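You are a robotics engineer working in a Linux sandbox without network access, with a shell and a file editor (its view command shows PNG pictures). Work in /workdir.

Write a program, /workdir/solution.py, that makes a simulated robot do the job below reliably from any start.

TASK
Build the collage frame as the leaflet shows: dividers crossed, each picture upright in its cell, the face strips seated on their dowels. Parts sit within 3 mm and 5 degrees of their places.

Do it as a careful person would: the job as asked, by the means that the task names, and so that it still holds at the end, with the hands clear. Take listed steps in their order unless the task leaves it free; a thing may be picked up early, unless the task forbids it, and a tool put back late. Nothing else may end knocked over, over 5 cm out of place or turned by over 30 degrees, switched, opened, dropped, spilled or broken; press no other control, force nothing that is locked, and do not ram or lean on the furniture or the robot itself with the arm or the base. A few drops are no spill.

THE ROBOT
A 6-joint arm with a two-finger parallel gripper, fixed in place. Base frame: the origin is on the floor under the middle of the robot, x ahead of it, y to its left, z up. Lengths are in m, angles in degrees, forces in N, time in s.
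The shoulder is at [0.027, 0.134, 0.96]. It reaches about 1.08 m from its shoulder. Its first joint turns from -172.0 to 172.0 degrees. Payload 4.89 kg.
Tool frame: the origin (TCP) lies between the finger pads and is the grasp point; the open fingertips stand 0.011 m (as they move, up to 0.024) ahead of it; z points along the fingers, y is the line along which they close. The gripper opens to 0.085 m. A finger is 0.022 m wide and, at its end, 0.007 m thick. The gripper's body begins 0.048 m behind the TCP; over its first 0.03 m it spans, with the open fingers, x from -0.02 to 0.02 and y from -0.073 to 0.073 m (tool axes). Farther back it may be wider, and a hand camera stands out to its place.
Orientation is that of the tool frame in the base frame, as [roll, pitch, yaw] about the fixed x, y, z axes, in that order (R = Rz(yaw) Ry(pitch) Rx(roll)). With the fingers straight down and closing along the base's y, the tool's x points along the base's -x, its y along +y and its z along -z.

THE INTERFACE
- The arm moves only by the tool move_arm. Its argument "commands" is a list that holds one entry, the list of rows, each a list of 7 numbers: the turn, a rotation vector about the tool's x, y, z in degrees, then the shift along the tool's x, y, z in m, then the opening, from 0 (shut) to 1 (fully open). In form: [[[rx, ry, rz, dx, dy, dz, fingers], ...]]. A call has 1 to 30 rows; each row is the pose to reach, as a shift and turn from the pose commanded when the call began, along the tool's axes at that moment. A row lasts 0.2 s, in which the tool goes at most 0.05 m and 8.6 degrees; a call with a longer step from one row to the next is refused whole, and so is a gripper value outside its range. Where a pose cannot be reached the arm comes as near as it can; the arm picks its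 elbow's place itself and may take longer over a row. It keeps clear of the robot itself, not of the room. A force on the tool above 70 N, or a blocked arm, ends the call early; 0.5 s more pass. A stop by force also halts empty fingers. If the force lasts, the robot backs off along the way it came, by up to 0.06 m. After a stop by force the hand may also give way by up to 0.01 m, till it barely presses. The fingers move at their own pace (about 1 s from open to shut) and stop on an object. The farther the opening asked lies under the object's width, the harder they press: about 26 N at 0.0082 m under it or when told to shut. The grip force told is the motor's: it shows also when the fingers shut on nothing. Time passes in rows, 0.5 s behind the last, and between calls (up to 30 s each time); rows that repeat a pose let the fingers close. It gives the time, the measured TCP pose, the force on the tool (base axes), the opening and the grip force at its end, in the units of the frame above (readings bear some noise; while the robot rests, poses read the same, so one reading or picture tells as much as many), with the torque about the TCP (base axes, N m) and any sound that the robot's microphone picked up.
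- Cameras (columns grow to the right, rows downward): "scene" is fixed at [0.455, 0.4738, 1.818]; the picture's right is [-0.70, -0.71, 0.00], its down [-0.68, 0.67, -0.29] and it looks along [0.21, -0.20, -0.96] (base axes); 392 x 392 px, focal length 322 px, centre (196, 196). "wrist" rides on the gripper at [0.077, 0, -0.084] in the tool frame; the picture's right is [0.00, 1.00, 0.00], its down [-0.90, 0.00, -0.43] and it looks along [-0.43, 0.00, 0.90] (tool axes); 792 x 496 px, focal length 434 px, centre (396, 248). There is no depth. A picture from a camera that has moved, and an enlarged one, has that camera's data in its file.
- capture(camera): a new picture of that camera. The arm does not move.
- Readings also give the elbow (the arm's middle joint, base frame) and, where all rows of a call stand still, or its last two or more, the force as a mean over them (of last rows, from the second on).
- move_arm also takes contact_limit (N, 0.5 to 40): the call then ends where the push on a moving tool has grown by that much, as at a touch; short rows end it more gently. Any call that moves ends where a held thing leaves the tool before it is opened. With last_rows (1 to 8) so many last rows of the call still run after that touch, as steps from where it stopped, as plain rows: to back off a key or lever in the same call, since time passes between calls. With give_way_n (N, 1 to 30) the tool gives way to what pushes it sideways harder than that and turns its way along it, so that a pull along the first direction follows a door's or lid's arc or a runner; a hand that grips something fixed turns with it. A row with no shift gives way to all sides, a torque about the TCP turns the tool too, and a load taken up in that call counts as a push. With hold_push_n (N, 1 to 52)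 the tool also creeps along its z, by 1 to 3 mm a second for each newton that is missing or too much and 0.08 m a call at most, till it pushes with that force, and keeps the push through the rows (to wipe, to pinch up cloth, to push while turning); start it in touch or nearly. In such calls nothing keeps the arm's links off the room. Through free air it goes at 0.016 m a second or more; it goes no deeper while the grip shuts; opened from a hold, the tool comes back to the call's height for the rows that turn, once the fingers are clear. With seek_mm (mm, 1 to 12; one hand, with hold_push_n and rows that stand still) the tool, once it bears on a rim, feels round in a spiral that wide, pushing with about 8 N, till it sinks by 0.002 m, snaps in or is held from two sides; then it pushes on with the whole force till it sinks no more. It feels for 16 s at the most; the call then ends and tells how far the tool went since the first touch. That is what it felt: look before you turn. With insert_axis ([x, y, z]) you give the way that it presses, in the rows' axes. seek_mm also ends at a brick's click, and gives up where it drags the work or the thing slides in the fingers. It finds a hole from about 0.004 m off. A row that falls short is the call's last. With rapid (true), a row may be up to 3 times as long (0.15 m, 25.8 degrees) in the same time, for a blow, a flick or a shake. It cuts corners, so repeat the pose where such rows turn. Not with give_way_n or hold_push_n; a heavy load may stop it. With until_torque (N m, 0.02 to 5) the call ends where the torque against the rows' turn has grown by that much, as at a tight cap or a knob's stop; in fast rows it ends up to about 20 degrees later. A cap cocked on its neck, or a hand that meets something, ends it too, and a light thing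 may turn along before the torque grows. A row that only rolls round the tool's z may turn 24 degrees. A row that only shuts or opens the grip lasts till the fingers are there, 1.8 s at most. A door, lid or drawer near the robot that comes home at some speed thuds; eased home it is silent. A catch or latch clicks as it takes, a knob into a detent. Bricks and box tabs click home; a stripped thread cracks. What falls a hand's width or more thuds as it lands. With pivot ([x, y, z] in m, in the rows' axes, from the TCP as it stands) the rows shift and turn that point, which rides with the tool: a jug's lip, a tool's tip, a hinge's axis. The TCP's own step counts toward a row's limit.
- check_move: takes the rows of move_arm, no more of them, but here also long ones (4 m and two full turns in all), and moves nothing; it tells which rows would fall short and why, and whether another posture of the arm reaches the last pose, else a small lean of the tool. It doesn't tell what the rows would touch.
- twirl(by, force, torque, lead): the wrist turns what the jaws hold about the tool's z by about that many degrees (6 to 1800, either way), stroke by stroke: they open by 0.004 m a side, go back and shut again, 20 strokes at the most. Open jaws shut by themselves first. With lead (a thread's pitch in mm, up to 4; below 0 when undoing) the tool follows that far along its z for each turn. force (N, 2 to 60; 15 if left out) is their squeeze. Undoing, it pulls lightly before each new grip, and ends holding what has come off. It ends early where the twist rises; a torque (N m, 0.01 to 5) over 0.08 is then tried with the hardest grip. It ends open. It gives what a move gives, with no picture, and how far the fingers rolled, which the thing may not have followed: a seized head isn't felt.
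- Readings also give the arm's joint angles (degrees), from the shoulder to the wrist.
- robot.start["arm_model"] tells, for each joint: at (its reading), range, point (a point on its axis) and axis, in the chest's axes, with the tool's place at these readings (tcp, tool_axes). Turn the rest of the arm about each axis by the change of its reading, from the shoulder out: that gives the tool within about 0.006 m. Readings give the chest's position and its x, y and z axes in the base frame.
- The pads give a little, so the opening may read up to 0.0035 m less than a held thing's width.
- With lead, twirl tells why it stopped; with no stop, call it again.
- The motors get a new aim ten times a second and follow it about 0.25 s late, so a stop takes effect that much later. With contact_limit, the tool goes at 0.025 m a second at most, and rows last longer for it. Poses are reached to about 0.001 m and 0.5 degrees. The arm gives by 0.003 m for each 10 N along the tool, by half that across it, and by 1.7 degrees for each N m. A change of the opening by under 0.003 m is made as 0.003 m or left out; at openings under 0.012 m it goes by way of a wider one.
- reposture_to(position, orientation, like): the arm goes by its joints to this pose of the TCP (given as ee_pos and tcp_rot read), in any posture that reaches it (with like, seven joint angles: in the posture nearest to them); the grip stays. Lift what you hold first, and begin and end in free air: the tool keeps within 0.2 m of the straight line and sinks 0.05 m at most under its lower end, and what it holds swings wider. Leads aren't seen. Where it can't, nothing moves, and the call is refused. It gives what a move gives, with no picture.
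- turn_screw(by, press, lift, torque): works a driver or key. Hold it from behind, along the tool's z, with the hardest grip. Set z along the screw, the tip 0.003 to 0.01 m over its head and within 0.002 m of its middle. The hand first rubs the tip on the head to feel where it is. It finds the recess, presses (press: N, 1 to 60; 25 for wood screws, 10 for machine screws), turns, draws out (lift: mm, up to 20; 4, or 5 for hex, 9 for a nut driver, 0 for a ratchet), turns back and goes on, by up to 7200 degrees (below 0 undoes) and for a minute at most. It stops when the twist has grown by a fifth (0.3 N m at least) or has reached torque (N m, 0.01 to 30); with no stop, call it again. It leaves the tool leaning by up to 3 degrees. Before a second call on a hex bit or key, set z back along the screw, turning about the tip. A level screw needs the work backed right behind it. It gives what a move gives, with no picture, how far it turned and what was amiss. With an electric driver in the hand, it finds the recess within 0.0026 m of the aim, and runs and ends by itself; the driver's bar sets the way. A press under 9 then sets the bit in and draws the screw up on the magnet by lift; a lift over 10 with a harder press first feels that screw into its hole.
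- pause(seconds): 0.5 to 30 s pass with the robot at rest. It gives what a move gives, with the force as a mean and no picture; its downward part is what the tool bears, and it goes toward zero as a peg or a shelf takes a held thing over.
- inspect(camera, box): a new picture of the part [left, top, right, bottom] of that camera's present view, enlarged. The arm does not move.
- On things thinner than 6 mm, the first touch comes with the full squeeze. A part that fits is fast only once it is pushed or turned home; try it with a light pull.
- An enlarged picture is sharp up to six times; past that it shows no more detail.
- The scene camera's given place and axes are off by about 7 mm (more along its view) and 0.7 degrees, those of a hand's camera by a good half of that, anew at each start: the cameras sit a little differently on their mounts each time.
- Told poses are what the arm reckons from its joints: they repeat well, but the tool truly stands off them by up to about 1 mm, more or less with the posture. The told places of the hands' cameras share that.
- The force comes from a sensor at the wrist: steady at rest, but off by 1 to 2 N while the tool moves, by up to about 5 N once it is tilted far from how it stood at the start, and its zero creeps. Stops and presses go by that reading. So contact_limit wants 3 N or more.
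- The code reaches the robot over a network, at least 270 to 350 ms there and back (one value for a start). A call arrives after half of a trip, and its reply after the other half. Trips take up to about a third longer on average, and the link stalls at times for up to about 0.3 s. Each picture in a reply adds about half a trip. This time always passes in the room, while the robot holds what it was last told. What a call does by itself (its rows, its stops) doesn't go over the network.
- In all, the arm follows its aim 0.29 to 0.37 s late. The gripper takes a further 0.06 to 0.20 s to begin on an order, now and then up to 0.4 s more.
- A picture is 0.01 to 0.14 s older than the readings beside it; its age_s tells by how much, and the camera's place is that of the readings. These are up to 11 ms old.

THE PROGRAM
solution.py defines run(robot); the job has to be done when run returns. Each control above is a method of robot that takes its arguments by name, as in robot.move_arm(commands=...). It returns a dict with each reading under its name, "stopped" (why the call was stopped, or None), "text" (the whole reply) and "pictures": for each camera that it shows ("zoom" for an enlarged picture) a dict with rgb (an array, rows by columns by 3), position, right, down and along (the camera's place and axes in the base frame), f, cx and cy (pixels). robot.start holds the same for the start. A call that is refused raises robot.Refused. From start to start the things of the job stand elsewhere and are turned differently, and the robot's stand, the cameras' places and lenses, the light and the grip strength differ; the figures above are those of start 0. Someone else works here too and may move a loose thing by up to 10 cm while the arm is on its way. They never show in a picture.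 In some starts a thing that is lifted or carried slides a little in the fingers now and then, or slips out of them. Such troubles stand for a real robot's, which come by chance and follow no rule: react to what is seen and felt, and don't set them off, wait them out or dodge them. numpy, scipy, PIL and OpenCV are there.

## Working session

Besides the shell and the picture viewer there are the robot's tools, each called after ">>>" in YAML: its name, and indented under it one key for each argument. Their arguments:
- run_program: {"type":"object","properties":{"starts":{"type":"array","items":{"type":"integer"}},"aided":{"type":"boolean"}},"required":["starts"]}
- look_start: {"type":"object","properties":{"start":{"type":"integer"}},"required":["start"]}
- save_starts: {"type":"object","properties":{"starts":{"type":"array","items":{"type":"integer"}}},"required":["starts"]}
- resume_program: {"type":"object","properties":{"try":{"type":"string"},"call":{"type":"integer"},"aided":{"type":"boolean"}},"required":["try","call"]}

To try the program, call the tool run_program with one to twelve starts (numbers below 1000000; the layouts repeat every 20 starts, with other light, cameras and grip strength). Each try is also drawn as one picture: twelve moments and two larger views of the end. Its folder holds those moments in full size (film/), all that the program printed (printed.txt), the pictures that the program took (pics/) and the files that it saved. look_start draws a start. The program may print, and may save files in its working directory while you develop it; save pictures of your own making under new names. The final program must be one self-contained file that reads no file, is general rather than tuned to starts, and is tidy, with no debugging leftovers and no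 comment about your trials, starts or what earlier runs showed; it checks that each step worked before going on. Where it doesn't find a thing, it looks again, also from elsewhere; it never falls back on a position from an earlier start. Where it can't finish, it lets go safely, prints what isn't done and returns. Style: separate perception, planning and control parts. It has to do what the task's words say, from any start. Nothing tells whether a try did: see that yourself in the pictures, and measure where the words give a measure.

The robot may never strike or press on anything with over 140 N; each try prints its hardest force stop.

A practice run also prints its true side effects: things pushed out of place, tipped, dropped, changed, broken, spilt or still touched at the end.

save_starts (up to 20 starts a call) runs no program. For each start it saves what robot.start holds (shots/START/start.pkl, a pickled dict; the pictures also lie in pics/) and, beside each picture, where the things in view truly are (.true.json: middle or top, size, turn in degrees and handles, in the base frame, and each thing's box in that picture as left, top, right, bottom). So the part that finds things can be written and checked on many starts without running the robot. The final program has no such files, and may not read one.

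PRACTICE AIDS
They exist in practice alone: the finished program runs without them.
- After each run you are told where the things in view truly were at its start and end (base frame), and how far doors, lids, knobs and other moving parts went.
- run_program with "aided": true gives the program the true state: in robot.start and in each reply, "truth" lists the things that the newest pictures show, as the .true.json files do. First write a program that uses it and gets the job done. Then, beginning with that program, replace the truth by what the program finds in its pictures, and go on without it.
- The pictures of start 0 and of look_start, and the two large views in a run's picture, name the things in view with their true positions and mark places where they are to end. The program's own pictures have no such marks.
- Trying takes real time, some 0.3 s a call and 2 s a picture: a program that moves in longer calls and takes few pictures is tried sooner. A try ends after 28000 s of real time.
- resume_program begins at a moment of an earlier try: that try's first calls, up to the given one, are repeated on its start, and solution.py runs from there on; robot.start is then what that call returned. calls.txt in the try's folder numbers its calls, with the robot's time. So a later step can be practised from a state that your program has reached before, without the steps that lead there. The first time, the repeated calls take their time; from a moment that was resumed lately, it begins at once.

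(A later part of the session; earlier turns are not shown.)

```bash
cd /workdir && cat dev/p0_head.py dev/p1_pose.py dev/p2_shapes.py dev/p2b_kit.py
```

```text
"""Builds the collage frame: crossed dividers, nine picture blocks and four face strips."""

import itertools
from dataclasses import dataclass, field, replace
from functools import cached_property, lru_cache

import cv2
import numpy as np
from scipy import ndimage
from scipy.optimize import least_squares
from scipy.spatial import ConvexHull
from scipy.spatial.transform import Rotation

# ======================================================================================
# Poses (4 x 4 matrices)
# ======================================================================================

X, Y, Z = np.eye(3)


def unit(v):
    return v / np.maximum(np.linalg.norm(v, axis=-1, keepdims=True), 1e-12)


def pose(rotation=None, position=(0.0, 0.0, 0.0)):
    result = np.eye(4)
    if rotation is not None:
        result[:3, :3] = rotation
    result[:3, 3] = position
    return result


def shift(x=0.0, y=0.0, z=0.0):
    return pose(position=(x, y, z))


def turn(axis, degrees):
    return pose(Rotation.from_rotvec(np.asarray(axis, float) * np.radians(degrees)).as_matrix())


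def inverse(p):
    return pose(p[:3, :3].T, -p[:3, :3].T @ p[:3, 3])


def apply(p, points):
    return np.asarray(points, float) @ p[:3, :3].T + p[:3, 3]


def from_twist(twist):
    """The pose for [shift, rotation vector in radians]."""
    return pose(Rotation.from_rotvec(twist[3:]).as_matrix(), twist[:3])


def to_twist(p):
    return np.r_[p[:3, 3], Rotation.from_matrix(p[:3, :3]).as_rotvec()]


def gap(a, b):
    """Distance (m) and angle (degrees) between two poses."""
    twist = to_twist(inverse(a) @ b)
    return np.linalg.norm(twist[:3]), np.degrees(np.linalg.norm(twist[3:]))


def blend(a, b, share):
    return a @ from_twist(to_twist(inverse(a) @ b) * share)


def raised(p, height):
    return shift(z=height) @ p


def heading_of(direction):
    return np.degrees(np.arctan2(direction[1], direction[0]))


def lean_of(direction):
    """Degrees between a unit vector and straight up."""
    return np.degrees(np.arccos(np.clip(direction[2], -1.0, 1.0)))


# Fingers down and closing along y; the hand camera is then on the -x side and looks along +x.
DOWN = np.diag([-1.0, 1.0, -1.0, 1.0])


def hand_turn(heading=0.0, pitch=0.0, roll=0.0):
    """Orientation of the tool; a positive pitch swings the fingers along the heading."""
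    return turn(Z, heading) @ turn(Y, -pitch) @ turn(X, roll) @ DOWN


# ======================================================================================
# Shapes: the kit, the bench fixture and the hand, as unions of convex solids
# ======================================================================================

MM = 1e-3


class Solid:
    """A convex body, given by its corners."""

    def __init__(self, corners, planes=None):
        self.corners = np.asarray(corners, float)
        if planes is None:
            planes = ConvexHull(self.corners).equations
            planes = planes[np.unique(np.round(planes, 5) + 0.0, axis=0, return_index=True)[1]]
        self.planes, self.middle = planes, self.corners.mean(0)
        self.radius = np.linalg.norm(self.corners - self.middle, axis=1).max()

    def moved(self, p):
        normals = self.planes[:, :3] @ p[:3, :3].T
        return Solid(apply(p, self.corners), np.column_stack([normals, self.planes[:, 3] - normals @ p[:3, 3]]))

    def edges(self):
        """Each edge as its two ends and the normals of its two faces."""
        on = np.abs(self.corners @ self.planes[:, :3].T + self.planes[:, 3]) < 1e-6
        for i, j in itertools.combinations(range(len(self.corners)), 2):
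            faces = np.flatnonzero(on[i] & on[j])
            if len(faces) == 2:
                yield self.corners[i], self.corners[j], self.planes[faces[0], :3], self.planes[faces[1], :3]

    def span(self, origins, rays, margin=0.0):
        """Where each line origin + t * ray enters and leaves; it misses if that is not in order."""
        rate = rays @ self.planes[:, :3].T
        rate = np.where(np.abs(rate) < 1e-9, 1e-9, rate)
        t = (margin - origins @ self.planes[:, :3].T - self.planes[:, 3]) / rate
        return np.where(rate < 0, t, -np.inf).max(-1), np.where(rate > 0, t, np.inf).min(-1)


def hidden(eye, points, solids, margin=0.0, until=0.998):
    """Which points have one of the solids between them and the eye."""
    result = np.zeros(len(points), bool)
    rays = unit(points - eye)
    for solid in solids if len(points) else ():
        offset = solid.middle - eye
        if offset @ offset - (rays @ offset).max() ** 2 > (solid.radius + 2 * MM) ** 2:
            continue
        enter, leave = solid.span(eye, points - eye, margin)
        result |= (enter < leave) & (enter < until) & (leave > 0)
    return result


class Obstacles:
    """Solids to keep clear of."""

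    def __init__(self, solids):
        self.solids = solids
        self.low = np.array([solid.corners.min(0) for solid in solids])
        self.high = np.array([solid.corners.max(0) for solid in solids])

    def clearance(self, points, enough=0.01):
        """The least distance from any of the points, up to enough; below 0 if one lies inside."""
        low, high, least = self.low - enough, self.high + enough, enough
        for k in np.flatnonzero(np.all((low < points.max(0)) & (high > points.min(0)), 1)):
            near, planes = points[np.all((points > low[k]) & (points < high[k]), 1)], self.solids[k].planes
            if len(near):
                least = min(least, (near @ planes[:, :3].T + planes[:, 3]).max(1).min())
        return least


def box(x, y, z):
    """A box from its ranges in mm."""
    return Solid(np.array(list(itertools.product(x, y, z))) * MM)


def both(value):
    return (-value, value)


class Shape:
    """Solids, with points along their edges (each with its direction and its two face normals)."""

    def __init__(self, solids, edges=None, spacing=3 * MM):
        self.solids = solids
        self.corners = np.vstack([solid.corners for solid in solids])
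        rows = []
        for a, b, first, second in edges or [edge for solid in solids for edge in solid.edges()]:
            length = np.linalg.norm(b - a)
            count = max(int(length / spacing), 3 if length > 3.5 * MM else 1)
            rows += [[a + (b - a) * (k + 1) / (count + 1), unit(b - a), first, second] for k in range(count)]
        self.points, self.tangents, self.first, self.second = np.swapaxes(rows, 0, 1)
        self.outline = np.vstack([self.points, self.corners])

    def at(self, p):
        return [solid.moved(p) for solid in self.solids]


@dataclass(eq=False)
class Kind:
    """A sort of part. Its x runs along its length and its z is up in the finished frame."""

    family: str
    name: str
    size: np.ndarray
    shape: Shape
    marks: np.ndarray = None    # x of the notches or dowels


def divider_kind(name, length, notch, notch_side):
    """Two notches of half its height open to the top (+1) or to the bottom (-1)."""
    stops = [-length / 2, -notch - 2.4, -notch + 2.4, notch - 2.4, notch + 2.4, length / 2]
    solids = [box(both(length / 2), both(2), (0, -7 * notch_side))]
    solids += [box(stops[k:k + 2], both(2), (0, 7 * notch_side)) for k in (0, 2, 4)]
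    kind = Kind("divider", name, np.array([length, 4, 14]) * MM, Shape(solids), np.array(both(notch)) * MM)
    kind.notch_side = notch_side
    return kind


# A face strip's section in mm; +y is its thin inner lip, and its dowels hang from z = -9.
STRIP_BODY = [(-15, -9), (9, -9), (9, 6), (6.5, 8), (3.5, 9), (-11.5, 9), (-14.2, 8.2), (-15, 7)]
STRIP_LIP = [(9, -1), (15, -1), (15, 2), (9, 6)]
BEAD, DOWEL_Y, DOWEL_LENGTH = (7.8, 7.2), -3.0, 9.0


def strip_kind(name, length, dowel):
    solids = [Solid([np.array([end * (length / 2 - 15 - y), y, z]) * MM for y, z in section for end in both(1)])
              for section in (STRIP_BODY, STRIP_LIP)]
    edges = [edge for solid in solids for edge in solid.edges()]
    solids += [box((x - 2.7, x + 2.7), (DOWEL_Y - 2.7, DOWEL_Y + 2.7), (-9 - DOWEL_LENGTH, -9)) for x in both(dowel)]
    return Kind("strip", name, np.array([length, 30, 18]) * MM, Shape(solids, edges), np.array(both(dowel)) * MM)


SLOT_X, SLOT_Y = 24.67, 30.67
LONG_DIVIDER = divider_kind("long divider", 189, SLOT_Y, +1)
SHORT_DIVIDER = divider_kind("short divider", 153, SLOT_X, -1)
LONG_STRIP = strip_kind("long face strip", 240, 70)
SHORT_STRIP = strip_kind("short face strip", 204, 52)
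BLOCK = Kind("block", "picture", np.array([56, 44, 18]) * MM, Shape([box(both(28), both(22), both(9))]))

# The case's own axes: the origin is level with its rim, x follows its red arrow, y is to the left.
FLOOR, MAT, TABLE, RAIL_TOP = -14 * MM, -20 * MM, -29 * MM, -9 * MM
HOLES = np.array([(x, y, 0) for a, b in ((90, 70), (52, 108)) for x in both(a) for y in both(b)]) * MM
ARROW = np.array([0.048, 0.0, FLOOR])


def case_shape():
    """The rim's top is outlined: its border, the opening with its slots, and the dowel holes."""
    def slotted(half, across, slot):
        steps = [(-half, 0)] + [p for s in both(slot) for p in ((s - 2.4, 0), (s - 2.4, 5), (s + 2.4, 5), (s + 2.4, 0))]
        return np.array([(across + depth, along) for along, depth in steps])

    ends, sides = slotted(90, 72, SLOT_Y), slotted(72, 90, SLOT_X) @ [[0, 1], [-1, 0]]
    circle = 3.25 * np.array([(np.cos(a), np.sin(a)) for a in np.arange(12) * np.pi / 6])
    loops = [np.array([(102, 120), (102, -120), (-102, -120), (-102, 120)]), np.vstack([ends, sides, -ends, -sides])]
    edges = []
    for loop in loops + [hole[:2] / MM + circle for hole in HOLES]:
        corners = np.column_stack([loop, np.zeros(len(loop))]) * MM
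        edges += [(a, b, Z, np.cross(Z, unit(b - a))) for a, b in zip(corners, np.roll(corners, -1, 0))]
    solids = [box(both(102), both(120), (-20, -14))]
    solids += [box((s * 72, s * 102), both(120), (-14, 0)) for s in both(1)]
    solids += [box(both(72), (s * 90, s * 120), (-14, 0)) for s in both(1)]
    return Shape(solids, edges, spacing=5 * MM)


CASE = case_shape()

FULL_OPENING = 0.085
FINGER_THICKNESS = 0.007


def fingertip(width):
    """How far the fingertips stand ahead of the TCP; they swing forward as they close."""
    return np.sqrt(0.05715 ** 2 - (width / 2 - 0.0055) ** 2) - 0.03256


def finger_solids(width):
    """Pads, their backing and the links of both fingers, in the tool's axes."""
    h, t = width / 2 / MM, fingertip(width) / MM
    knuckle_y, knuckle_z = np.interp(h, [0, 15, 42.5], [56, 60, 63]), np.interp(h, [0, 15, 42.5], [-66, -73, -87])
    outlines = [(11, [(h, t), (h + 7, t), (h + 7, t - 38), (h, t - 38)]),
                (7, [(h + 7, t - 6), (h + 11.5, t - 6), (h + 13.5, t - 12), (h + 13.5, t - 42), (h + 7, t - 42)]),
                (13.5, [(h, t - 38), (h + 13, t - 38), (h + 32, t - 47), (knuckle_y + 6, knuckle_z + 3),
                        (knuckle_y + 3, knuckle_z - 6), (h, t - 55)]),
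                (19.5, [(h, t - 48), (h + 13, t - 52), (20, -80), (6, -80)])]
    return [Solid([np.array([x, side * y, z]) * MM for y, z in outline for x in both(depth)])
            for depth, outline in outlines for side in both(1)]


PALM = [Solid([np.array([x, side * y, z]) * MM for y, z in ((20, -50), (43, -82), (38, -105))
               for side in both(1) for x in both(15)]),
        Solid([np.array([40 * np.cos(a), 40 * np.sin(a), z]) * MM
               for a in np.arange(12) * np.pi / 6 for z in (-104, -190)]),
        box((61, 95), both(18), (-120, -85)),
        box((-66, -30), both(19), (-124, -84))]


@dataclass(frozen=True)
class Picture:
    """A picture block: the hue of its ground and sides, and the skyline that parts ground from sky."""

    name: str
    hue: float
    skyline: tuple


MOUNTAINS = ((-26, -3), (-14, 14), (0, -1), (9, 7), (26, -6))
HILLS = ((-26, -9), (-14, -9.5), (10, -6), (26, -8.5))
SEA = ((-26, -5.5), (26, -5.5))

# The leaflet's last panel, row by row from the arrow's side and from left to right.
LEAFLET = [[Picture("blue", 222, MOUNTAINS), Picture("orange", 21, HILLS), Picture("green", 122, HILLS)],
           [Picture("yellow", 48, HILLS), Picture("red", 2, SEA), Picture("teal", 185, SEA)],
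           [Picture("purple", 261, MOUNTAINS), Picture("brown", 23, MOUNTAINS), Picture("pink", 335, HILLS)]]
PICTURES = [picture for row in LEAFLET for picture in row]


@dataclass(eq=False)
class Part:
    kind: Kind
    pose: np.ndarray
    picture: Picture = None
    merit: float = 1.0      # how well it fitted the pictures when it was found

    @property
    def name(self):
        return f"{self.picture.name} picture" if self.picture else self.kind.name

    @property
    def solids(self):
        return self.kind.shape.at(self.pose)


@dataclass(eq=False)
class Place:
    """Where a part belongs, in the case's axes."""

    step: int
    kind: Kind
    seat: np.ndarray
    picture: Picture = None
    filled: bool = False

    @property
    def name(self):
        return Part(self.kind, self.seat, self.picture).name

    def takes(self, part):
        return part.kind is self.kind and part.picture is self.picture


def leaflet_places():
    """All places, in the order of the leaflet's steps."""
    places = [Place(2, LONG_DIVIDER, shift(x * MM, 0, FLOOR + 7 * MM) @ turn(Z, -90)) for x in (SLOT_X, -SLOT_X)]
    places += [Place(3, SHORT_DIVIDER, shift(0, y * MM, FLOOR + 7 * MM)) for y in both(SLOT_Y)]
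    pitch_x, pitch_y = (SLOT_X + 2 + 72) / 2 * MM, (SLOT_Y + 2 + 90) / 2 * MM
    for r, row in enumerate(LEAFLET):
        places += [Place(4 + r, BLOCK, shift((1 - r) * pitch_x, (1 - c) * pitch_y, FLOOR + 9 * MM) @ turn(Z, -90), picture)
                   for c, picture in enumerate(row)]
    for kind, reach, heading in ((LONG_STRIP, 87, 90), (LONG_STRIP, 87, -90), (SHORT_STRIP, 105, 0), (SHORT_STRIP, 105, 180)):
        places.append(Place(7, kind, turn(Z, heading) @ shift(0, -reach * MM, 9 * MM)))
    return places


RAIL_X, RAIL_Y = 35, (160, 420)


def fixture_solids():
    """The table, the mat with its rails, holders and corner stops, and what lies beside it, in the case's axes."""
    solids = [box((-200, 130), both(430), (-40, -20)), box((-135, 130), (490, 680), (-40, -17)),
              box((-198, -168), (495, 665), (-40, -5)), box((-245, 600), (-900, 1200), (-200, -29))]
    solids += [box((x - 6, x + 6), RAIL_Y, (-20, -9)) for x in both(RAIL_X)]
    holders = [(x, y) for x in (-140, -180) for y in both(62)] + [(x, y) for x in (-150, -185) for y in (218, 342)]
    solids += [box((x + s * 3, x + s * 10), (y - 6, y + 6), (-20, -14)) for x, y in holders for s in both(1)]
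    for a, b in itertools.product(both(1), both(1)):
        solids += [box((a * 103, a * 110), (b * 95, b * 128), (-20, -14)),
                   box((a * 78, a * 110), (b * 121, b * 128), (-20, -14))]
    return solids


FIXTURE = fixture_solids()
BENCH_X, BENCH_Y = (-0.25, 0.25), (-0.60, 0.66)


def leaning_card(foot, y):
    return Solid(np.array([(x, side, z) for side in y for x, z in ((foot, -29), (foot + 150, 240), (600, 240), (600, -29))]) * MM)


# The room that the leaflet, and the card beside it, may take up behind the mat.
CARDS = [leaning_card(140, (-250, 310)), leaning_card(170, (520, 1000))]


@dataclass
class Bench:
    """What the robot believes to be on the table."""

    case: np.ndarray
    places: list = field(default_factory=leaflet_places)
    loose: list = field(default_factory=list)

    def target(self, place):
        return self.case @ place.seat

    def built(self):
        return [Part(place.kind, self.target(place), place.picture) for place in self.places if place.filled]

    def parts(self, without=None):
        return [part for part in self.loose if part is not without] + self.built()

    def solids(self, without=None):
        """Everything that stands high enough to hide a part."""
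        return CASE.at(self.case) + [solid for part in self.parts(without) for solid in part.solids]

    def supports(self, without=None):
        return Obstacles([solid.moved(self.case) for solid in FIXTURE] + self.solids(without))

    def obstacles(self, without=None):
        return Obstacles([solid.moved(self.case) for solid in FIXTURE + CARDS] + self.solids(without))

    def missing(self):
        """The open places for which no loose part is known."""
        spare, places = list(self.loose), []
        for place in self.places:
            part = next((part for part in spare if place.takes(part)), None)
            if part and not place.filled:
                spare.remove(part)
            elif not place.filled:
                places.append(place)
        return places
```

```bash
cd /workdir && cat dev/p3a_view.py dev/p3b_fit.py dev/p3d_track.py
```

```text
# ======================================================================================
# Perception: pictures and the hand camera's calibration
# ======================================================================================

def told_camera(picture):
    axes = np.column_stack([picture["right"], picture["down"], picture["along"]])
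    return pose(Rotation.from_matrix(axes).as_matrix(), picture["position"])


def told_tool(reading):
    return pose(Rotation.from_euler("xyz", reading["tcp_rot"], degrees=True).as_matrix(), reading["ee_pos"])


class Optics:
    """What is known of the hand camera: its seat on the tool and its colour cast."""

    def __init__(self, start):
        self.told_mount = inverse(told_tool(start)) @ told_camera(start["pictures"]["wrist"])
        self.error = np.eye(4)
        self.gains = np.ones(3)
        self.level = 0.0

    @property
    def mount(self):
        return self.told_mount @ self.error


def sample(image, pixels):
    """Bilinear look-up at an array of (column, row) pairs."""
    flat = np.clip(pixels, -1e4, 1e4).reshape(-1, 2).astype(np.float32)
    grid = np.resize(flat, (len(flat) // 512 + 1, 512, 2))
    values = cv2.remap(image, grid[..., 0], grid[..., 1], cv2.INTER_LINEAR, borderMode=cv2.BORDER_REPLICATE)
    return values.reshape(-1, *image.shape[2:])[:len(flat)].reshape(*pixels.shape[:-1], *image.shape[2:])


def ramp(values, low, high):
    return np.clip((values - low) / (high - low), 0.0, 1.0)


def closed(image, size):
    """The image with dark things narrower than size filled in by their surroundings."""
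    kernel = cv2.getStructuringElement(cv2.MORPH_RECT, (int(size) | 1, int(size) | 1))
    return cv2.morphologyEx(image, cv2.MORPH_CLOSE, kernel)


class View:
    """One picture of the hand camera."""

    def __init__(self, picture, optics, width):
        self.optics, self.width, self.rgb = optics, width, picture["rgb"]
        self.focal, self.centre = picture["f"], np.array([picture["cx"], picture["cy"]]) - 0.5
        self.tool = told_camera(picture) @ inverse(optics.told_mount)

    @property
    def camera(self):
        return self.tool @ self.optics.mount

    @property
    def eye(self):
        return self.camera[:3, 3]

    def project(self, points):
        local = apply(inverse(self.camera), points)
        return self.centre + self.focal * local[..., :2] / np.maximum(local[..., 2:], 0.01)

    def onto_level(self, pixels, height):
        """Where the rays through these pixels meet a level plane."""
        local = (np.asarray(pixels, float) - self.centre) / self.focal
        rays = np.concatenate([local, np.ones_like(local[..., :1])], -1) @ self.camera[:3, :3].T
        return self.eye + rays * (height - self.eye[2]) / np.minimum(rays[..., 2:], -0.05)

    def scale(self, point):
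        """Pixels to the metre at this point."""
        return self.focal / max(apply(inverse(self.camera), point)[2], 0.05)

    def silhouette(self, solids, grow=0):
        mask = np.zeros(self.rgb.shape[:2], np.uint8)
        for solid in solids:
            corners = np.round(np.clip(self.project(solid.corners), -1e4, 1e4) * 8).astype(np.int32)
            cv2.fillConvexPoly(mask, cv2.convexHull(corners), 1, shift=3)
        return cv2.dilate(mask, np.ones((2 * grow + 1, 2 * grow + 1), np.uint8)) if grow else mask

    @cached_property
    def clear(self):
        """1 where the room is seen, 0 on the fingers and the picture's border."""
        fingers = [solid.moved(self.tool) for solid in finger_solids(self.width)]
        mask = 1 - self.silhouette(fingers, grow=7)
        mask[:3], mask[-3:], mask[:, :3], mask[:, -3:] = 0, 0, 0, 0
        return mask.astype(np.float32)

    def shows(self, points):
        return sample(self.clear, self.project(points)) > 0.99

    @cached_property
    def colour(self):
        return cv2.GaussianBlur(self.rgb.astype(np.float32), (0, 0), 0.7) * self.optics.gains.astype(np.float32)

    @cached_property
    def brightness(self):
        """The green channel, lifted so that the green table counts as light as the mat."""
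        red, green, blue = np.moveaxis(self.colour, -1, 0)
        return green + 1.8 * np.clip(green - red, 0, None) + 0.5 * np.clip(red - green - 10, 0, None)

    @cached_property
    def greenness(self):
        """About 0.1 on the table's top, in light or shade, and 0 on greys and browns."""
        red, green, _ = np.moveaxis(cv2.GaussianBlur(self.colour, (0, 0), 0.6), -1, 0)
        return np.clip((green - red) / (green + red + 25), -0.01, 0.15)

    @cached_property
    def darkness(self):
        """1 on the dark dividers and strips, 0 on what they lie on."""
        size = 0.06 * self.focal / max(self.eye[2] - self.optics.level, 0.08)
        ground = cv2.blur(closed(cv2.medianBlur(self.brightness, 5), size), (15, 15))
        red, green, blue = np.moveaxis(self.colour, -1, 0)
        tint = np.maximum.reduce([1.6 * (green - red), red - blue, blue - red]) / (self.colour.max(-1) + 15)
        return ramp(self.brightness / np.minimum(ground, 215), 0.74, 0.54) * ramp(tint, 0.4, 0.22)

    @cached_property
    def gold(self):
        """How much a pixel looks like a strip's gilt bead or like bare wood."""
        red, green, blue = np.moveaxis(self.colour, -1, 0)
        return ramp((np.minimum(red, 1.5 * green) - blue) / (red + 25), 0.15, 0.4)

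    @cached_property
    def vivid(self):
        """1 on the picture blocks' colours, 0 on greys and on the green of the table."""
        hue, saturation, value = np.moveaxis(cv2.cvtColor(self.colour / 255, cv2.COLOR_RGB2HSV), -1, 0)
        table = ramp(np.abs(hue - 152), 24, 16) * ramp(saturation, 0.62, 0.5)
        return ramp(saturation, 0.16, 0.3) * ramp(value, 0.1, 0.18) * (1 - table)

    def dark_spots(self, radius):
        """Middles of the round dark spots of about this radius (pixels)."""
        grey = cv2.GaussianBlur(self.rgb[..., 1].astype(np.float32), (0, 0), 0.7)
        ratio = grey / np.maximum(closed(grey, 3.5 * radius + 3), 1)
        count, labels, stats, _ = cv2.connectedComponentsWithStats((ratio < 0.68).astype(np.uint8))
        spots = []
        for k in range(1, count):
            left, top, wide, high, area = stats[k]
            disc = np.pi * radius ** 2
            if not (0.3 * disc < area < 2.6 * disc and area > 0.62 * wide * high and 0.45 < wide / high < 2.2):
                continue
            window = np.s_[max(top - 2, 0):top + high + 2, max(left - 2, 0):left + wide + 2]
            weight = ramp(ratio[window], 0.85, 0.6) * ndimage.binary_dilation(labels[window] == k, iterations=2)
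            row, column = ndimage.center_of_mass(weight)
            if self.clear[window].all():
                spots.append((window[1].start + column, window[0].start + row))
        return np.reshape(spots, (-1, 2))


def find_case(view, level):
    """The case's rough pose from its pattern of holes and its red arrow, or None."""
    spots = view.dark_spots(3.2 * MM * view.scale(view.onto_level(view.centre, level)))
    places = view.onto_level(spots, level)[:, :2] @ [1, 1j]
    pattern = HOLES[:, :2] @ [1, 1j]
    best, most = None, 5.5
    for (a, b), (i, j) in itertools.product(itertools.permutations(places, 2), ((0, 1), (2, 3), (4, 5), (6, 7))):
        twist = (b - a) / (pattern[j] - pattern[i])
        if abs(abs(twist) - 1) > 0.1:
            continue
        middle = a - twist * pattern[i]
        misses = np.abs((middle + twist * pattern)[:, None] - places).min(1)
        votes = np.sum(np.clip(1.2 - misses / 0.015, 0, 1))
        if votes > most:
            position = view.eye + (np.array([middle.real, middle.imag, level]) - view.eye) / abs(twist)
            case = shift(*position) @ turn(Z, np.degrees(np.angle(twist)))
            around = ARROW + np.array([(x, y, 0) for x in range(-8, 9, 2) for y in range(-8, 9, 2)]) * MM
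            red, green, _ = sample(view.rgb, view.project(apply(case, around))).astype(float).T
            if np.mean(red > 1.5 * green) > 0.12:
                best, most = case, votes
    return best


def calibrate(optics, views, case):
    """Adjusts the camera's seat and the case's pose together, on the holes seen from several sides.

    Returns the case's pose, or None if the views do not agree."""
    spots = [view.dark_spots(3.2 * MM * view.scale(case[:3, 3])) for view in views]
    latitude = np.array([8 * MM] * 3 + [0.02] * 3 + [0.03] * 3 + [0.002, 0.002, 0.1])

    def seen_at(x):
        optics.error = from_twist(x[:6] * latitude[:6])
        return [view.project(apply(case @ from_twist(x[6:] * latitude[6:]), HOLES)) for view in views]

    def misfit(x, pairs):
        pixels = seen_at(x)
        return np.r_[np.ravel([pixels[v][h] - spot for v, h, spot in pairs]) / 0.4, x]

    x = np.zeros(12)
    for reach in (26, 10, 3):
        pairs = [(v, h, found[np.linalg.norm(found - pixel, axis=1).argmin()])
                 for v, (found, pixels) in enumerate(zip(spots, seen_at(x))) for h, pixel in enumerate(pixels)
                 if len(found) and np.linalg.norm(found - pixel, axis=1).min() < reach]
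        if len(pairs) < 4 * len(views):
            return None
        x = least_squares(misfit, x, args=(pairs,), loss="soft_l1").x
    if np.median(np.abs(misfit(x, pairs)[:-12])) > 2.0:
        return None
    case = case @ from_twist(x[6:] * latitude[6:])
    patch = apply(case, [(a * MM, b * MM, FLOOR) for a in range(-60, 31, 10) for b in range(-80, 81, 10)])
    white = np.vstack([sample(view.rgb, view.project(patch))[view.shows(patch)] for view in views]).astype(float)
    white = white[white.max(1) <= max(np.percentile(white.max(1), 25), 235)]
    optics.gains, optics.level = np.median(white[:, 1:2] / white, 0), case[2, 3] + MAT
    return case


# ======================================================================================
# Perception: fitting a shape's edges to pictures
# ======================================================================================

def leeway(x, y, z, roll, pitch, yaw):
    """How far a pose may be off, along and about its own axes (mm and degrees)."""
    return np.r_[np.array([x, y, z]) * MM, np.radians([roll, pitch, yaw])]


@dataclass
class Trace:
    """The points of a shape's edges that one view should show."""

    local: np.ndarray
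    ends: np.ndarray    # -1 or +1 on the shape's two ends, else 0
    pixels: np.ndarray
    normals: np.ndarray


def trace(view, shape, p, style, others=()):
    """Style 'dark' takes the silhouette, 'colour' every edge in sight and 'light' the top's outline."""
    eye = apply(inverse(p), view.eye)
    toward = unit(eye - shape.points)
    first, second = np.sum(shape.first * toward, 1), np.sum(shape.second * toward, 1)
    border = first * second < 0
    chosen = {"dark": border, "colour": border | (np.minimum(first, second) > 0.25), "light": first > 0}[style]
    chosen = np.flatnonzero(chosen & view.shows(apply(p, shape.points)))
    local = shape.points[chosen]
    across = unit(np.cross(shape.tangents[chosen], toward[chosen]))
    outward = shape.second[chosen] + (0 if style == "light" else shape.first[chosen])
    across *= np.where(np.sum(across * outward, 1) < 0, -1, 1)[:, None]
    if style == "dark":
        keep = ~hidden(eye, local + 0.8 * MM * across, shape.solids, until=np.inf)
    else:
        keep = ~hidden(eye, local, shape.solids, margin=-0.1 * MM)
    keep &= ~hidden(view.eye, apply(p, local), others, margin=0.4 * MM, until=0.985)
    normals = unit((across[keep] @ p[:3, :3].T @ view.camera[:3, :3])[:, :2])
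    ends = np.sign(local[:, 0]) * (np.abs(shape.tangents[chosen, 0]) < 0.9) * (np.abs(local[:, 0]) > 0.68 * shape.corners[:, 0].max())
    return Trace(local[keep], ends[keep], view.project(apply(p, local[keep])), normals)


def edge_strength(view, style, line, reach):
    """How strong an edge of this style is at each pixel step from -reach to reach along the normals."""
    steps = np.arange(-reach - 4, reach + 5)[:, None, None]
    normals = line.normals[:, None, None]
    places = line.pixels[:, None, None] + steps * normals + np.array([[-1.3], [0.0], [1.3]]) * (normals @ [[0, 1], [-1, 0]])
    if style != "light":
        colour = sample(view.colour, places).mean(2)
        change = 2 * np.linalg.norm(colour[:, 2:] - colour[:, :-2], axis=-1) / (colour[:, 1:-1].max(-1) + 70)
    if style != "colour":
        values = sample(view.brightness, places).mean(2)
        rise = (values[:, 2:] - values[:, :-2]) / (ndimage.maximum_filter1d(values, 9)[:, 1:-1] + 30)
    if style == "dark":
        inside = sample(view.darkness, places - 2 * normals).mean(2)[:, 1:-1]
        green = sample(view.greenness, places).mean(2)
        change = np.maximum.reduce([4 * rise * (0.3 + 0.7 * inside), np.where(line.ends, 0.9, 0.3)[:, None] * change,
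                                    14 * (green[:, 2:] - green[:, :-2])])
    elif style == "light":
        change = np.maximum(-6 * rise, 0)
    # The edges of things are sharp, those of shadows are soft.
    return change[:, 3:-3] - (0.5 if style == "dark" else 0.25) * (change[:, :-6] + change[:, 6:])


def find_edges(view, style, line, reach):
    """For each traced point, the offset (pixels) of the best edge nearby and how much to trust it."""
    strength = edge_strength(view, style, line, reach + 1)
    before, middle, after = strength[:, :-2], strength[:, 1:-1], strength[:, 2:]
    steps = np.arange(-reach, reach + 1)
    peaks = np.minimum(middle, 1.0) * ((middle >= before) & (middle > after)) * np.exp(-0.6 * (steps / reach) ** 2)
    pick = np.arange(len(peaks)), peaks.argmax(1)
    curve = np.minimum(before[pick] - 2 * middle[pick] + after[pick], -1e-6)
    offsets = steps[pick[1]] + np.clip(0.5 * (before[pick] - after[pick]) / curve, -0.5, 0.5)
    return offsets, ramp(middle[pick], 0.08, 0.35) * (peaks[pick] > 0)


@dataclass
class Fit:
    pose: np.ndarray
    hits: np.ndarray    # for each point of its edges in sight: whether the picture has an edge there
    ends: np.ndarray
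    shaded: np.ndarray  # whether the point lies against something dark, where no edge need show

    @property
    def matched(self):
        return self.hits.sum()

    @property
    def quality(self):
        """The share of the edges that were found; each end counts as much as if it were long."""
        ends = [(self.hits[self.ends == end].sum() + 1.5) / (np.sum(self.ends == end) + 2) for end in both(1)]
        expected = len(self.hits) - 0.6 * np.sum((1 - self.hits) * self.shaded)
        return self.matched / max(expected, 20) * (0.5 + 0.25 * min(ends) + 0.125 * sum(ends))


def slopes(view, line, p, about):
    """How far (pixels) each traced point moves along its normal for a small twist in the axes 'about'."""
    to_camera, arms = inverse(view.camera) @ p @ about, apply(inverse(about), line.local)
    seen = apply(to_camera, arms)
    slope = np.column_stack([line.normals, -np.sum(line.normals * seen[:, :2], 1) / seen[:, 2]])
    slope = (slope * view.focal / seen[:, 2:]) @ to_camera[:3, :3]
    return np.hstack([slope, np.cross(arms, slope)])


def twists(x=(0,), y=(0,), z=(0,), roll=(0,), pitch=(0,), yaw=(0,)):
    """All combinations of these shifts (mm) and turns (degrees)."""
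    return np.array(list(itertools.product(x, y, z, roll, pitch, yaw))) * leeway(1, 1, 1, 1, 1, 1)


def spread(reach, step):
    return step * np.arange(-int(reach / step), int(reach / step) + 1)


def search_shape(views, shape, style, guess, grids, others=(), about=np.eye(4)):
    """Tries all twists of each grid in turn, and returns the pose that lies best on the views' edges."""
    tables = []
    for view in views:
        line = trace(view, shape, guess, style, others)
        if len(line.local):
            rows = slopes(view, line, guess, about)
            reach = int(min(np.abs(rows @ np.vstack(grids).T).max() + 4, 110))
            strength = np.clip(edge_strength(view, style, line, reach), 0, 0.7) * (1 + 2 * np.abs(line.ends))[:, None]
            blur = max(int(0.8 * MM * view.scale(guess[:3, 3])), 1)
            tables.append((rows, reach, ndimage.uniform_filter1d(ndimage.maximum_filter1d(strength, 2 * blur + 1), 3)))
    best = np.zeros(6)
    for grid in grids if tables else ():
        tries = best + grid
        scores = sum(np.take_along_axis(table, np.clip(rows @ tries.T + reach + 0.5, 0, 2 * reach).astype(int), 1).sum(0)
                     for rows, reach, table in tables)
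        best = tries[np.argmax(scores - 20 * np.linalg.norm(tries * [1, 1, 1, 0.05, 0.05, 0.05], axis=1))]
    return guess @ about @ from_twist(best) @ inverse(about)


def fit_shape(views, shape, style, guess, slack, reaches=(2.5, 1.2, 0.6), others=(), about=np.eye(4)):
    """Moves a shape from the guess till its edges lie on those of the views.

    The reaches are in mm; the slack counts in the axes 'about', which are given in the shape's."""
    p = guess
    for reach in reaches:
        rows, columns = [np.zeros((0, 6))], [np.zeros((5, 0))]
        for view in views:
            line = trace(view, shape, p, style, others)
            if len(line.local):
                radius = int(np.clip(np.ceil(reach * MM * view.scale(p[:3, 3])), 2, 40))
                shaded = sample(view.darkness, line.pixels + 3 * line.normals) * (style == "dark")
                rows.append(slopes(view, line, p, about))
                columns.append([*find_edges(view, style, line, radius), np.full(len(shaded), radius), line.ends, shaded])
        rows, (offsets, trust, radii, ends, shaded) = np.vstack(rows), np.hstack(columns)
        step, drift = np.zeros(6), to_twist(inverse(guess @ about) @ p @ about)
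        for tightness in (0.8, 0.5, 0.3, 0.2, 0.2):
            weights = 0.25 * trust / (1 + ((offsets - rows @ step) / np.maximum(tightness * radii, 0.5)) ** 2) ** 2
            step = np.linalg.solve((rows.T * weights) @ rows + np.diag(slack ** -2),
                                   (rows.T * weights) @ offsets - drift / slack ** 2)
        p = p @ about @ from_twist(step) @ inverse(about)
    return Fit(p, trust * ramp(np.abs(offsets - rows @ step), 2.2, 1.0), ends, shaded)
# ======================================================================================
# Perception: checking on known things
# ======================================================================================

NEARBY = (twists(x=spread(6, 1), y=spread(6, 1), yaw=spread(3, 1)), twists(x=spread(2, 1), z=spread(4, 1), pitch=spread(3, 1)))


def style_of(kind):
    return "colour" if kind is BLOCK else "dark"


def find_again(views, part, bench):
    """The part as close views show it at about its known place, however it lies now; None if it is not there."""
    others, supports = bench.solids(part), bench.supports(part)
    seed = shift(*part.pose[:3, 3]) @ turn(Z, heading_of(part.pose[:3, 0]))
    if part.kind is BLOCK:
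        fit = fit_shape(views, BLOCK.shape, "colour", search_shape(views, BLOCK.shape, "colour", part.pose, NEARBY, others),
                        leeway(3, 3, 3, 5, 5, 5), others=others)
        merit, p = (fit.quality, fit.pose) if fit.quality > GOOD_FIT + 0.1 else fit_block(views, seed, others, supports)
        reading = read_block(views, p) if merit > GOOD_FIT - 0.08 else None
        return reading and replace(reading[0], merit=merit)
    merit, p = judge_bar(views, part.kind, search_shape(views, part.kind.shape, "dark", part.pose, NEARBY, others), others)
    if merit < SURE_FIT:
        merit, p = max((merit, p), fit_bar(views, part.kind, seed, others, supports), key=lambda r: r[0])
    return replace(part, pose=p, merit=merit) if merit > GOOD_FIT else None


def track_part(view, part, others):
    """Fits a part that is expected to lie where it was, to one more view."""
    return fit_shape([view], part.kind.shape, style_of(part.kind), part.pose, leeway(1, 1, 0.4, 0.5, 0.5, 0.7), others=others)


def track_held(view, held):
    """Fits the part in the fingers, where it may have slid and swivelled between the pads."""
    shape, style, about = held.kind.shape, style_of(held.kind), inverse(held.pose)
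    slack, guess = leeway(4, 0.5, 3, 1, 5, 0.5), view.tool @ held.pose
    best = fit_shape([view], shape, style, guess, slack, (2, 1, 0.5, 0.3), about=about)
    if best.quality < SURE_FIT:
        grid = twists(x=spread(12, 1), z=spread(8, 2), pitch=spread(8, 2))
        for pitch in (0, -14, 14, -28, 28):
            p = search_shape([view], shape, style, guess @ about @ turn(Y, pitch) @ held.pose, [grid], about=about)
            fit = fit_shape([view], shape, style, p, slack, (2, 1, 0.5, 0.3), about=about)
            best = fit if fit.quality > best.quality + 0.04 else best
    return best


def track_case(views, case, others):
    """Fits the case, which lies loose between its corner stops."""
    return fit_shape(views, CASE, "light", case, leeway(1.5, 1.5, 1, 0.15, 0.15, 0.7), (2.5, 1.2, 0.6, 0.4), others)
```

```bash
cd /workdir && cat dev/p4_kin.py dev/p4b_route.py dev/p4c_grasp.py dev/p5_arm.py
```

```text
# ======================================================================================
# Planning: reach, clearance, viewpoints and routes
# ======================================================================================

class Kinematics:
    """Closed-form kinematics of the arm, with its lengths taken from the robot's own model."""

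    def __init__(self, start):
        model = start["arm_model"]
        real = [0, 1, 3, 4, 5, 6]
        points = np.array(model["point"])[real] + start["chest position"]
        axes = np.array(model["axis"])[real]
        tcp = np.array(model["tcp"]) + start["chest position"]
        side = unit(axes[1])
        in_plane = points - np.outer((points - points[0]) @ side, side)
        self.base = points[0]
        self.offset = (points[5] - points[0]) @ side
        self.upper = np.linalg.norm(in_plane[2] - in_plane[1])
        self.fore = np.linalg.norm(in_plane[3] - in_plane[2])
        self.link = (points[5] - points[4]) @ -axes[4]
        self.hand = (tcp - points[4]) @ axes[5]
        self.limits = np.array(model["range"])[real] + [4.0, -4.0]
        self.limits[2, 0] = 14.0

    def joints(self, tool):
        """Joint angles (degrees) of the elbow-up posture, or None out of reach."""
        x, z = tool[:3, 0], tool[:3, 2]
        wrist = tool[:3, 3] - self.hand * z - self.base
        radius = np.hypot(wrist[0], wrist[1])
        if radius < self.offset + 0.12:
            return None
        pan = np.arctan2(wrist[1], wrist[0]) - np.arcsin(self.offset / radius)
        out, side = np.array([np.cos(pan), np.sin(pan), 0.0]), np.array([-np.sin(pan), np.cos(pan), 0.0])
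        if abs(z @ side) > 0.93:
            return None
        link = unit(np.cross(z, side))
        reach, height = (wrist - self.link * link) @ out, (wrist - self.link * link)[2]
        cosine = (reach ** 2 + height ** 2 - self.upper ** 2 - self.fore ** 2) / (2 * self.upper * self.fore)
        if abs(cosine) > 1.0:
            return None
        elbow = np.arccos(cosine)
        lift = np.arctan2(reach, height) - np.arctan2(self.fore * np.sin(elbow), self.upper + self.fore * cosine)
        bend = lift + elbow + np.arctan2(link[2], link @ out)
        roll = np.arctan2(-x @ np.cross(z, link), -x @ link)
        angles = np.degrees([pan, lift, elbow, bend, np.arccos(z @ side), roll])
        inside = np.all(angles >= self.limits[:, 0]) and np.all(angles <= self.limits[:, 1])
        return angles if inside else None

    def forward(self, angles):
        """The tool's pose, and the middles of the arm's bulky joints near the hand."""
        pan, lift, elbow, bend, swing, roll = np.radians(angles)
        out, side = np.array([np.cos(pan), np.sin(pan), 0.0]), np.array([-np.sin(pan), np.cos(pan), 0.0])
        forearm_end = (self.base + self.upper * (np.sin(lift) * out + np.cos(lift) * Z)
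                       + self.fore * (np.sin(lift + elbow) * out + np.cos(lift + elbow) * Z))
        rise = bend - lift - elbow
        link = np.cos(rise) * out + np.sin(rise) * Z
        z = np.cos(swing) * side + np.sin(swing) * np.cross(side, link)
        x = -np.cos(roll) * link - np.sin(roll) * np.cross(z, link)
        corner = forearm_end + self.offset * side
        wrist = corner + self.link * link
        tool = pose(np.column_stack([x, np.cross(z, x), z]), wrist + self.hand * z)
        return tool, np.array([forearm_end, corner, wrist, wrist + 0.07 * z])


@lru_cache(maxsize=None)
def hand_outline(millimetres):
    """Points along the hand's edges at this opening, in the tool's axes."""
    return np.vstack([Shape(finger_solids(millimetres * MM)).outline, Shape(PALM, spacing=12 * MM).outline])


def hand_points(width, held=None):
    points = hand_outline(int(round(width / MM)))
    return points if held is None else np.vstack([points, apply(held.pose, held.kind.shape.outline)])


WRIST_BALL = 0.06 * unit(np.array([d for d in itertools.product((-1, 0, 1), repeat=3) if any(d)]))
SIGHT_TILT = 15.5       # degrees between the fingers and the middle of the camera's unobstructed field
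TRAVEL_HEIGHT = 0.028   # of the lowest point of hand and load, above the case's rim
APPROACH = 0.04         # the last, guarded stretch of the way to a part
RELEASE = 0.008         # how much wider than a part the fingers open to let go of it


class Planner:
    """Finds poses and routes that the arm can reach without touching anything."""

    def __init__(self, start, optics, bench):
        self.kinematics, self.optics, self.bench = Kinematics(start), optics, bench

    def room(self, tool, points, obstacles, enough=0.01):
        """The clearance of these points of the tool, and of the wrist; -1 out of reach."""
        angles = self.kinematics.joints(tool)
        if angles is None:
            return -1.0
        wrist = (self.kinematics.forward(angles)[1][:, None] + WRIST_BALL).reshape(-1, 3)
        return min(obstacles.clearance(apply(tool, points), enough), obstacles.clearance(wrist, enough))

    def viewpoint(self, point, distance, heading, tilt):
        """A free pose that looks at the point, as nearly as may be from the side asked for."""
        obstacles, hand = self.bench.obstacles(), hand_points(FULL_OPENING)
        changes = itertools.product(range(-180, 180, 15), range(-12, 49, 6), (0, 0.04, 0.08))
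        for swing, lean, back in sorted(changes, key=lambda c: abs(c[0]) / 4 + abs(c[1]) + 300 * c[2]):
            tool = hand_turn(heading + swing, tilt + lean - SIGHT_TILT)
            sight = self.optics.mount[:3, 3] + (distance + back) * turn(Y, -SIGHT_TILT)[:3, 2]
            tool[:3, 3] = point - tool[:3, :3] @ sight
            if self.room(tool, hand, obstacles, 0.03) >= 0.03 and self.kinematics.joints(shift(0.01) @ tool) is not None:
                return tool
        return None

    def aloft(self, tool, points):
        """The pose straight above, at which it is safe to travel."""
        return raised(tool, max(self.bench.case[2, 3] + TRAVEL_HEIGHT - apply(tool, points)[:, 2].min(), 0.0))

    def sweep(self, a, b):
        """Poses along a straight line, turning the way that the joints allow; None if out of reach."""
        first, last = self.kinematics.joints(a), self.kinematics.joints(b)
        if first is None or last is None:
            return None
        for count in range(int(gap(a, b)[0] / 0.035) + 1, 200):
            path = [pose(self.kinematics.forward(first + (last - first) * share)[0][:3, :3], blend(a, b, share)[:3, 3])
                    for share in np.linspace(0, 1, count + 1)]
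            if max(gap(p, q)[1] for p, q in zip(path, path[1:])) < 7.5:
                return path[1:]
        return None

    def route(self, start, goal, points):
        """Poses that lead up, across and down to the goal; None if there is no way."""
        obstacles, up, over = self.bench.obstacles(), self.aloft(start, points), self.aloft(goal, points)
        middle = self.sweep(up, over)
        if middle is None:
            return None
        middle = middle[(len(middle) - 1) // 2]
        for back, rise in ((0, 0), (0, 0.03), (0.08, 0), (0.08, 0.04), (0.16, 0.03), (0.16, 0.1), (0.05, 0.2)):
            via = self.aloft(shift(-back, 0, rise) @ middle, points)
            legs = [self.sweep(up, via), self.sweep(via, over)] if back or rise else [self.sweep(up, over)]
            if all(legs) and all(self.room(tool, points, obstacles, 0.004) >= 0.004 for leg in legs for tool in leg):
                return straight(start, up, 0.015) + sum(legs, []) + straight(over, goal, 0.02)
        return None


def straight(a, b, step):
    """Poses from a (left out) to b, this far apart."""
    distance, angle = gap(a, b)
    count = int(np.ceil(max(distance / step, angle / 6) - 1e-3))
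    return [blend(a, b, (k + 1) / count) for k in range(count)]


# ======================================================================================
# Planning: grasps
# ======================================================================================

@dataclass(frozen=True)
class Handling:
    """How one family of parts is held and put in (mm)."""

    depths: tuple       # of the fingertips below the part's top, the best first
    plays: tuple        # between each pad and the part on the way down
    end_in_view: float  # where its end should be along the tool's x, for the hand camera to see it
    hover: float        # above its seat, while it is lined up
    aside: float        # outward of its seat, while it is measured
    let_go: float       # the most that it may be above its seat when the fingers open


HANDLING = {"divider": Handling((10, 8, 6), (6, 3.5, 2), 70, 17, 0, 5),
            "block": Handling((7, 5.5), (8, 5, 3), 70, 21, 0, 10),
            "strip": Handling((12.5, 11), (7, 4, 2.5), 86, 21, 33, 4)}
PLAIN_GRASP = 6.0       # a grasp that costs more is only used to put the part down for a better one


@dataclass
class Grasp:
    hold: np.ndarray    # the tool in the part's axes
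    width: float
    opening: float
    cost: float


def make_hold(kind, inward, closing, depth, offset, pitch):
    """The tool's pose in the part's axes, with the fingertips this deep under the face that they pass."""
    along = np.cross(closing, inward)
    tips = pose(np.column_stack([along, closing, inward]), offset * along + (depth - abs(inward @ kind.size) / 2) * inward)
    return tips @ turn(Y, pitch) @ shift(z=-fingertip(abs(closing @ kind.size)))


def grasps(kind, inward, depths=None):
    """The ways to take a part with the fingers pointing about along one of its axes, the best first."""
    handling, found = HANDLING[kind.family], []
    for closing in (X, -X, Y, -Y, Z, -Z):
        width, length = abs(closing @ kind.size), abs(np.cross(closing, inward) @ kind.size)
        if closing @ inward or width > 0.06:
            continue
        best = max(length / 2 - handling.end_in_view * MM, 0.0)
        offsets = [x for x in best + spread(0.12, 0.008) if abs(x) < length / 2 - 0.012]
        for (deep, depth), (tight, play), offset, pitch in itertools.product(
                enumerate(depths or handling.depths), enumerate(handling.plays), offsets, (0, 8, -8, 16, -16, 25, -25, 35, 45)):
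            cost = deep + 1.2 * tight + abs(pitch) / 5 + max(offset - best, 4 * (best - offset)) / 0.016
            found.append((cost, closing, depth * MM, offset, pitch, width, width + 2 * play * MM))
    for cost, closing, depth, offset, pitch, width, opening in sorted(found, key=lambda g: g[0]):
        yield Grasp(make_hold(kind, inward, closing, depth, offset, pitch), width, opening, cost)


def seats_of(place):
    return [place.seat, place.seat @ turn(Z, 180)] if place.kind.family == "divider" else [place.seat]


class GraspPlanner(Planner):
    """Chooses how to take a part, and how to bring it to its place."""

    def can_hold(self, p, grasp, obstacles, margin=1.5 * MM):
        """Whether the hand has room at a part at p, and on the last stretch of the way there."""
        tool, hand = p @ grasp.hold, hand_points(grasp.opening)
        return (self.room(tool, hand, obstacles) >= margin and self.room(tool, hand_points(grasp.width), obstacles) > 0
                and self.room(tool @ shift(z=-APPROACH), hand, obstacles) >= margin
                and self.kinematics.joints(shift(0.004, 0, 0.06) @ tool) is not None)

    def release_height(self, kind, seat, hold, width, obstacles):
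        """The least height above its seat at which the hand has room with this part; None if it is too high."""
        tool = self.bench.case @ seat @ hold
        hand = np.vstack([hand_points(width), hand_points(width + RELEASE)])
        if self.kinematics.joints(shift(0.004, 0, 0.06) @ tool) is None:
            return None
        heights = np.arange(0, HANDLING[kind.family].let_go + 0.1, 0.5) * MM
        if self.room(raised(tool, heights[-1]), hand, obstacles) < 0.6 * MM:
            return None
        return next(h for h in heights if self.room(raised(tool, h), hand, obstacles) >= 0.6 * MM)

    def direct_grasp(self, part, place, obstacles):
        """(grasp, seat) to bring the part straight to its place, or None."""
        best, least = None, PLAIN_GRASP
        if lean_of(part.pose[:3, 2]) > 55:
            return None
        for grasp in itertools.takewhile(lambda g: g.cost < least, grasps(part.kind, -Z)):
            if not self.can_hold(part.pose, grasp, obstacles):
                continue
            tight = 3 - min(self.room(part.pose @ grasp.hold, hand_points(grasp.opening), obstacles) / MM, 3)
            for seat in seats_of(place):
                height = self.release_height(part.kind, seat, grasp.hold, grasp.width, obstacles)
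                if height is not None:
                    rolls = [self.kinematics.joints(p @ grasp.hold)[5] for p in (part.pose, self.bench.case @ seat)]
                    cost = grasp.cost + tight + 0.1 * height / MM + np.abs(rolls).sum() / 400
                    if cost < least:
                        best, least = (grasp, seat), cost
        return best

    def parking_spots(self, part):
        """Upright poses on the mat, or for a strip on the rails, the nearest first."""
        if part.kind.family == "strip":
            spots = [shift(0, y * MM, RAIL_TOP + 9 * MM) @ turn(Z, way) for y in range(180, 405, 8) for way in (0, 180)]
        else:
            spots = [shift(x * MM, y * MM, MAT + part.kind.size[2] / 2) @ turn(Z, way) for way in range(0, 360, 45)
                     for x in range(-175, 76, 25) for y in range(-390, 391, 30)]
        spots = [self.bench.case @ spot for spot in spots]
        return sorted(spots, key=lambda p: np.linalg.norm(p[:3, 3] - part.pose[:3, 3]) + gap(p, part.pose)[1] / 1500)

    def is_free(self, kind, p, obstacles):
        """Whether a part at p would rest there with room around it."""
        outline = apply(p, kind.shape.outline)
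        if kind.family != "strip" and np.any(np.abs(apply(inverse(self.bench.case @ shift(-0.035)), outline)[:, :2]) > (0.16, 0.425)):
            return False
        return obstacles.clearance(outline + 6 * MM * Z) > (5.5 if kind.family != "strip" else 4) * MM

    def parking(self, part, place, grasp, obstacles):
        """A spot to put the part down with this grasp, from which it can go straight to its place; or None."""
        spots = (p for p in self.parking_spots(part) if self.can_hold(p, grasp, obstacles) and self.is_free(part.kind, p, obstacles))
        return next((p for p in itertools.islice(spots, 40) if self.direct_grasp(replace(part, pose=p), place, obstacles)), None)

    def detour(self, part, place, obstacles):
        """(grasp, spot) to move an upright part to where it can be taken better, or None."""
        possible = (grasp for grasp in grasps(part.kind, -Z) if self.can_hold(part.pose, grasp, obstacles, 0.8 * MM))
        for grasp in itertools.islice(possible, 12):
            spot = self.parking(part, place, grasp, obstacles)
            if spot is not None:
                return grasp, spot
        return None


# ======================================================================================
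# Control: the arm
# ======================================================================================

class Mishap(Exception):
    """A step did not go as planned; it is worth looking again and trying anew."""


class Arm:
    """Moves the tool to poses in the base frame. Each call starts out from the latest reading."""

    def __init__(self, robot):
        self.robot, self.opening = robot, FULL_OPENING
        self.note(robot.start)

    def note(self, reply):
        self.tool, self.width, self.force = told_tool(reply), reply["gripper_width"], np.array(reply["force"])

    def follow(self, path, **options):
        """Runs through the poses. Returns why it was stopped, or None."""
        origin = self.tool
        for first in range(0, len(path), 30):
            twists = [to_twist(inverse(origin) @ tool) for tool in path[first:first + 30]]
            rows = [np.r_[np.degrees(t[3:]), t[:3], self.opening / FULL_OPENING].tolist() for t in twists]
            reply = self.robot.move_arm(commands=[rows], **options)
            self.note(reply)
            if reply["stopped"]:
                return reply["stopped"]
            origin = path[first:first + 30][-1]
        return None

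    def move(self, goal, step=0.015):
        return self.follow(straight(self.tool, goal, step) + [goal])

    def feel(self, goal, limit=5.0, step=0.004):
        """Goes straight to the goal unless it touches something. Returns whether it was stopped."""
        return self.follow(straight(self.tool, goal, step) + [goal], contact_limit=limit) is not None

    def settle(self, goal, within=0.2 * MM):
        """Corrects the pose till the reading agrees with the goal."""
        for _ in range(7):
            error = goal[:3, 3] - self.tool[:3, 3]
            if np.hypot(*error[:2]) < within and abs(error[2]) < 0.7 * MM and gap(self.tool, goal)[1] < 500 * within:
                return
            self.move(goal)

    def set_opening(self, width):
        self.opening = float(np.clip(width, 0.0, FULL_OPENING))
        self.follow([self.tool] * (3 + int(abs(self.width - self.opening) / 0.015)))

    def picture(self):
        return self.robot.capture(camera="wrist")["pictures"]["wrist"]
```

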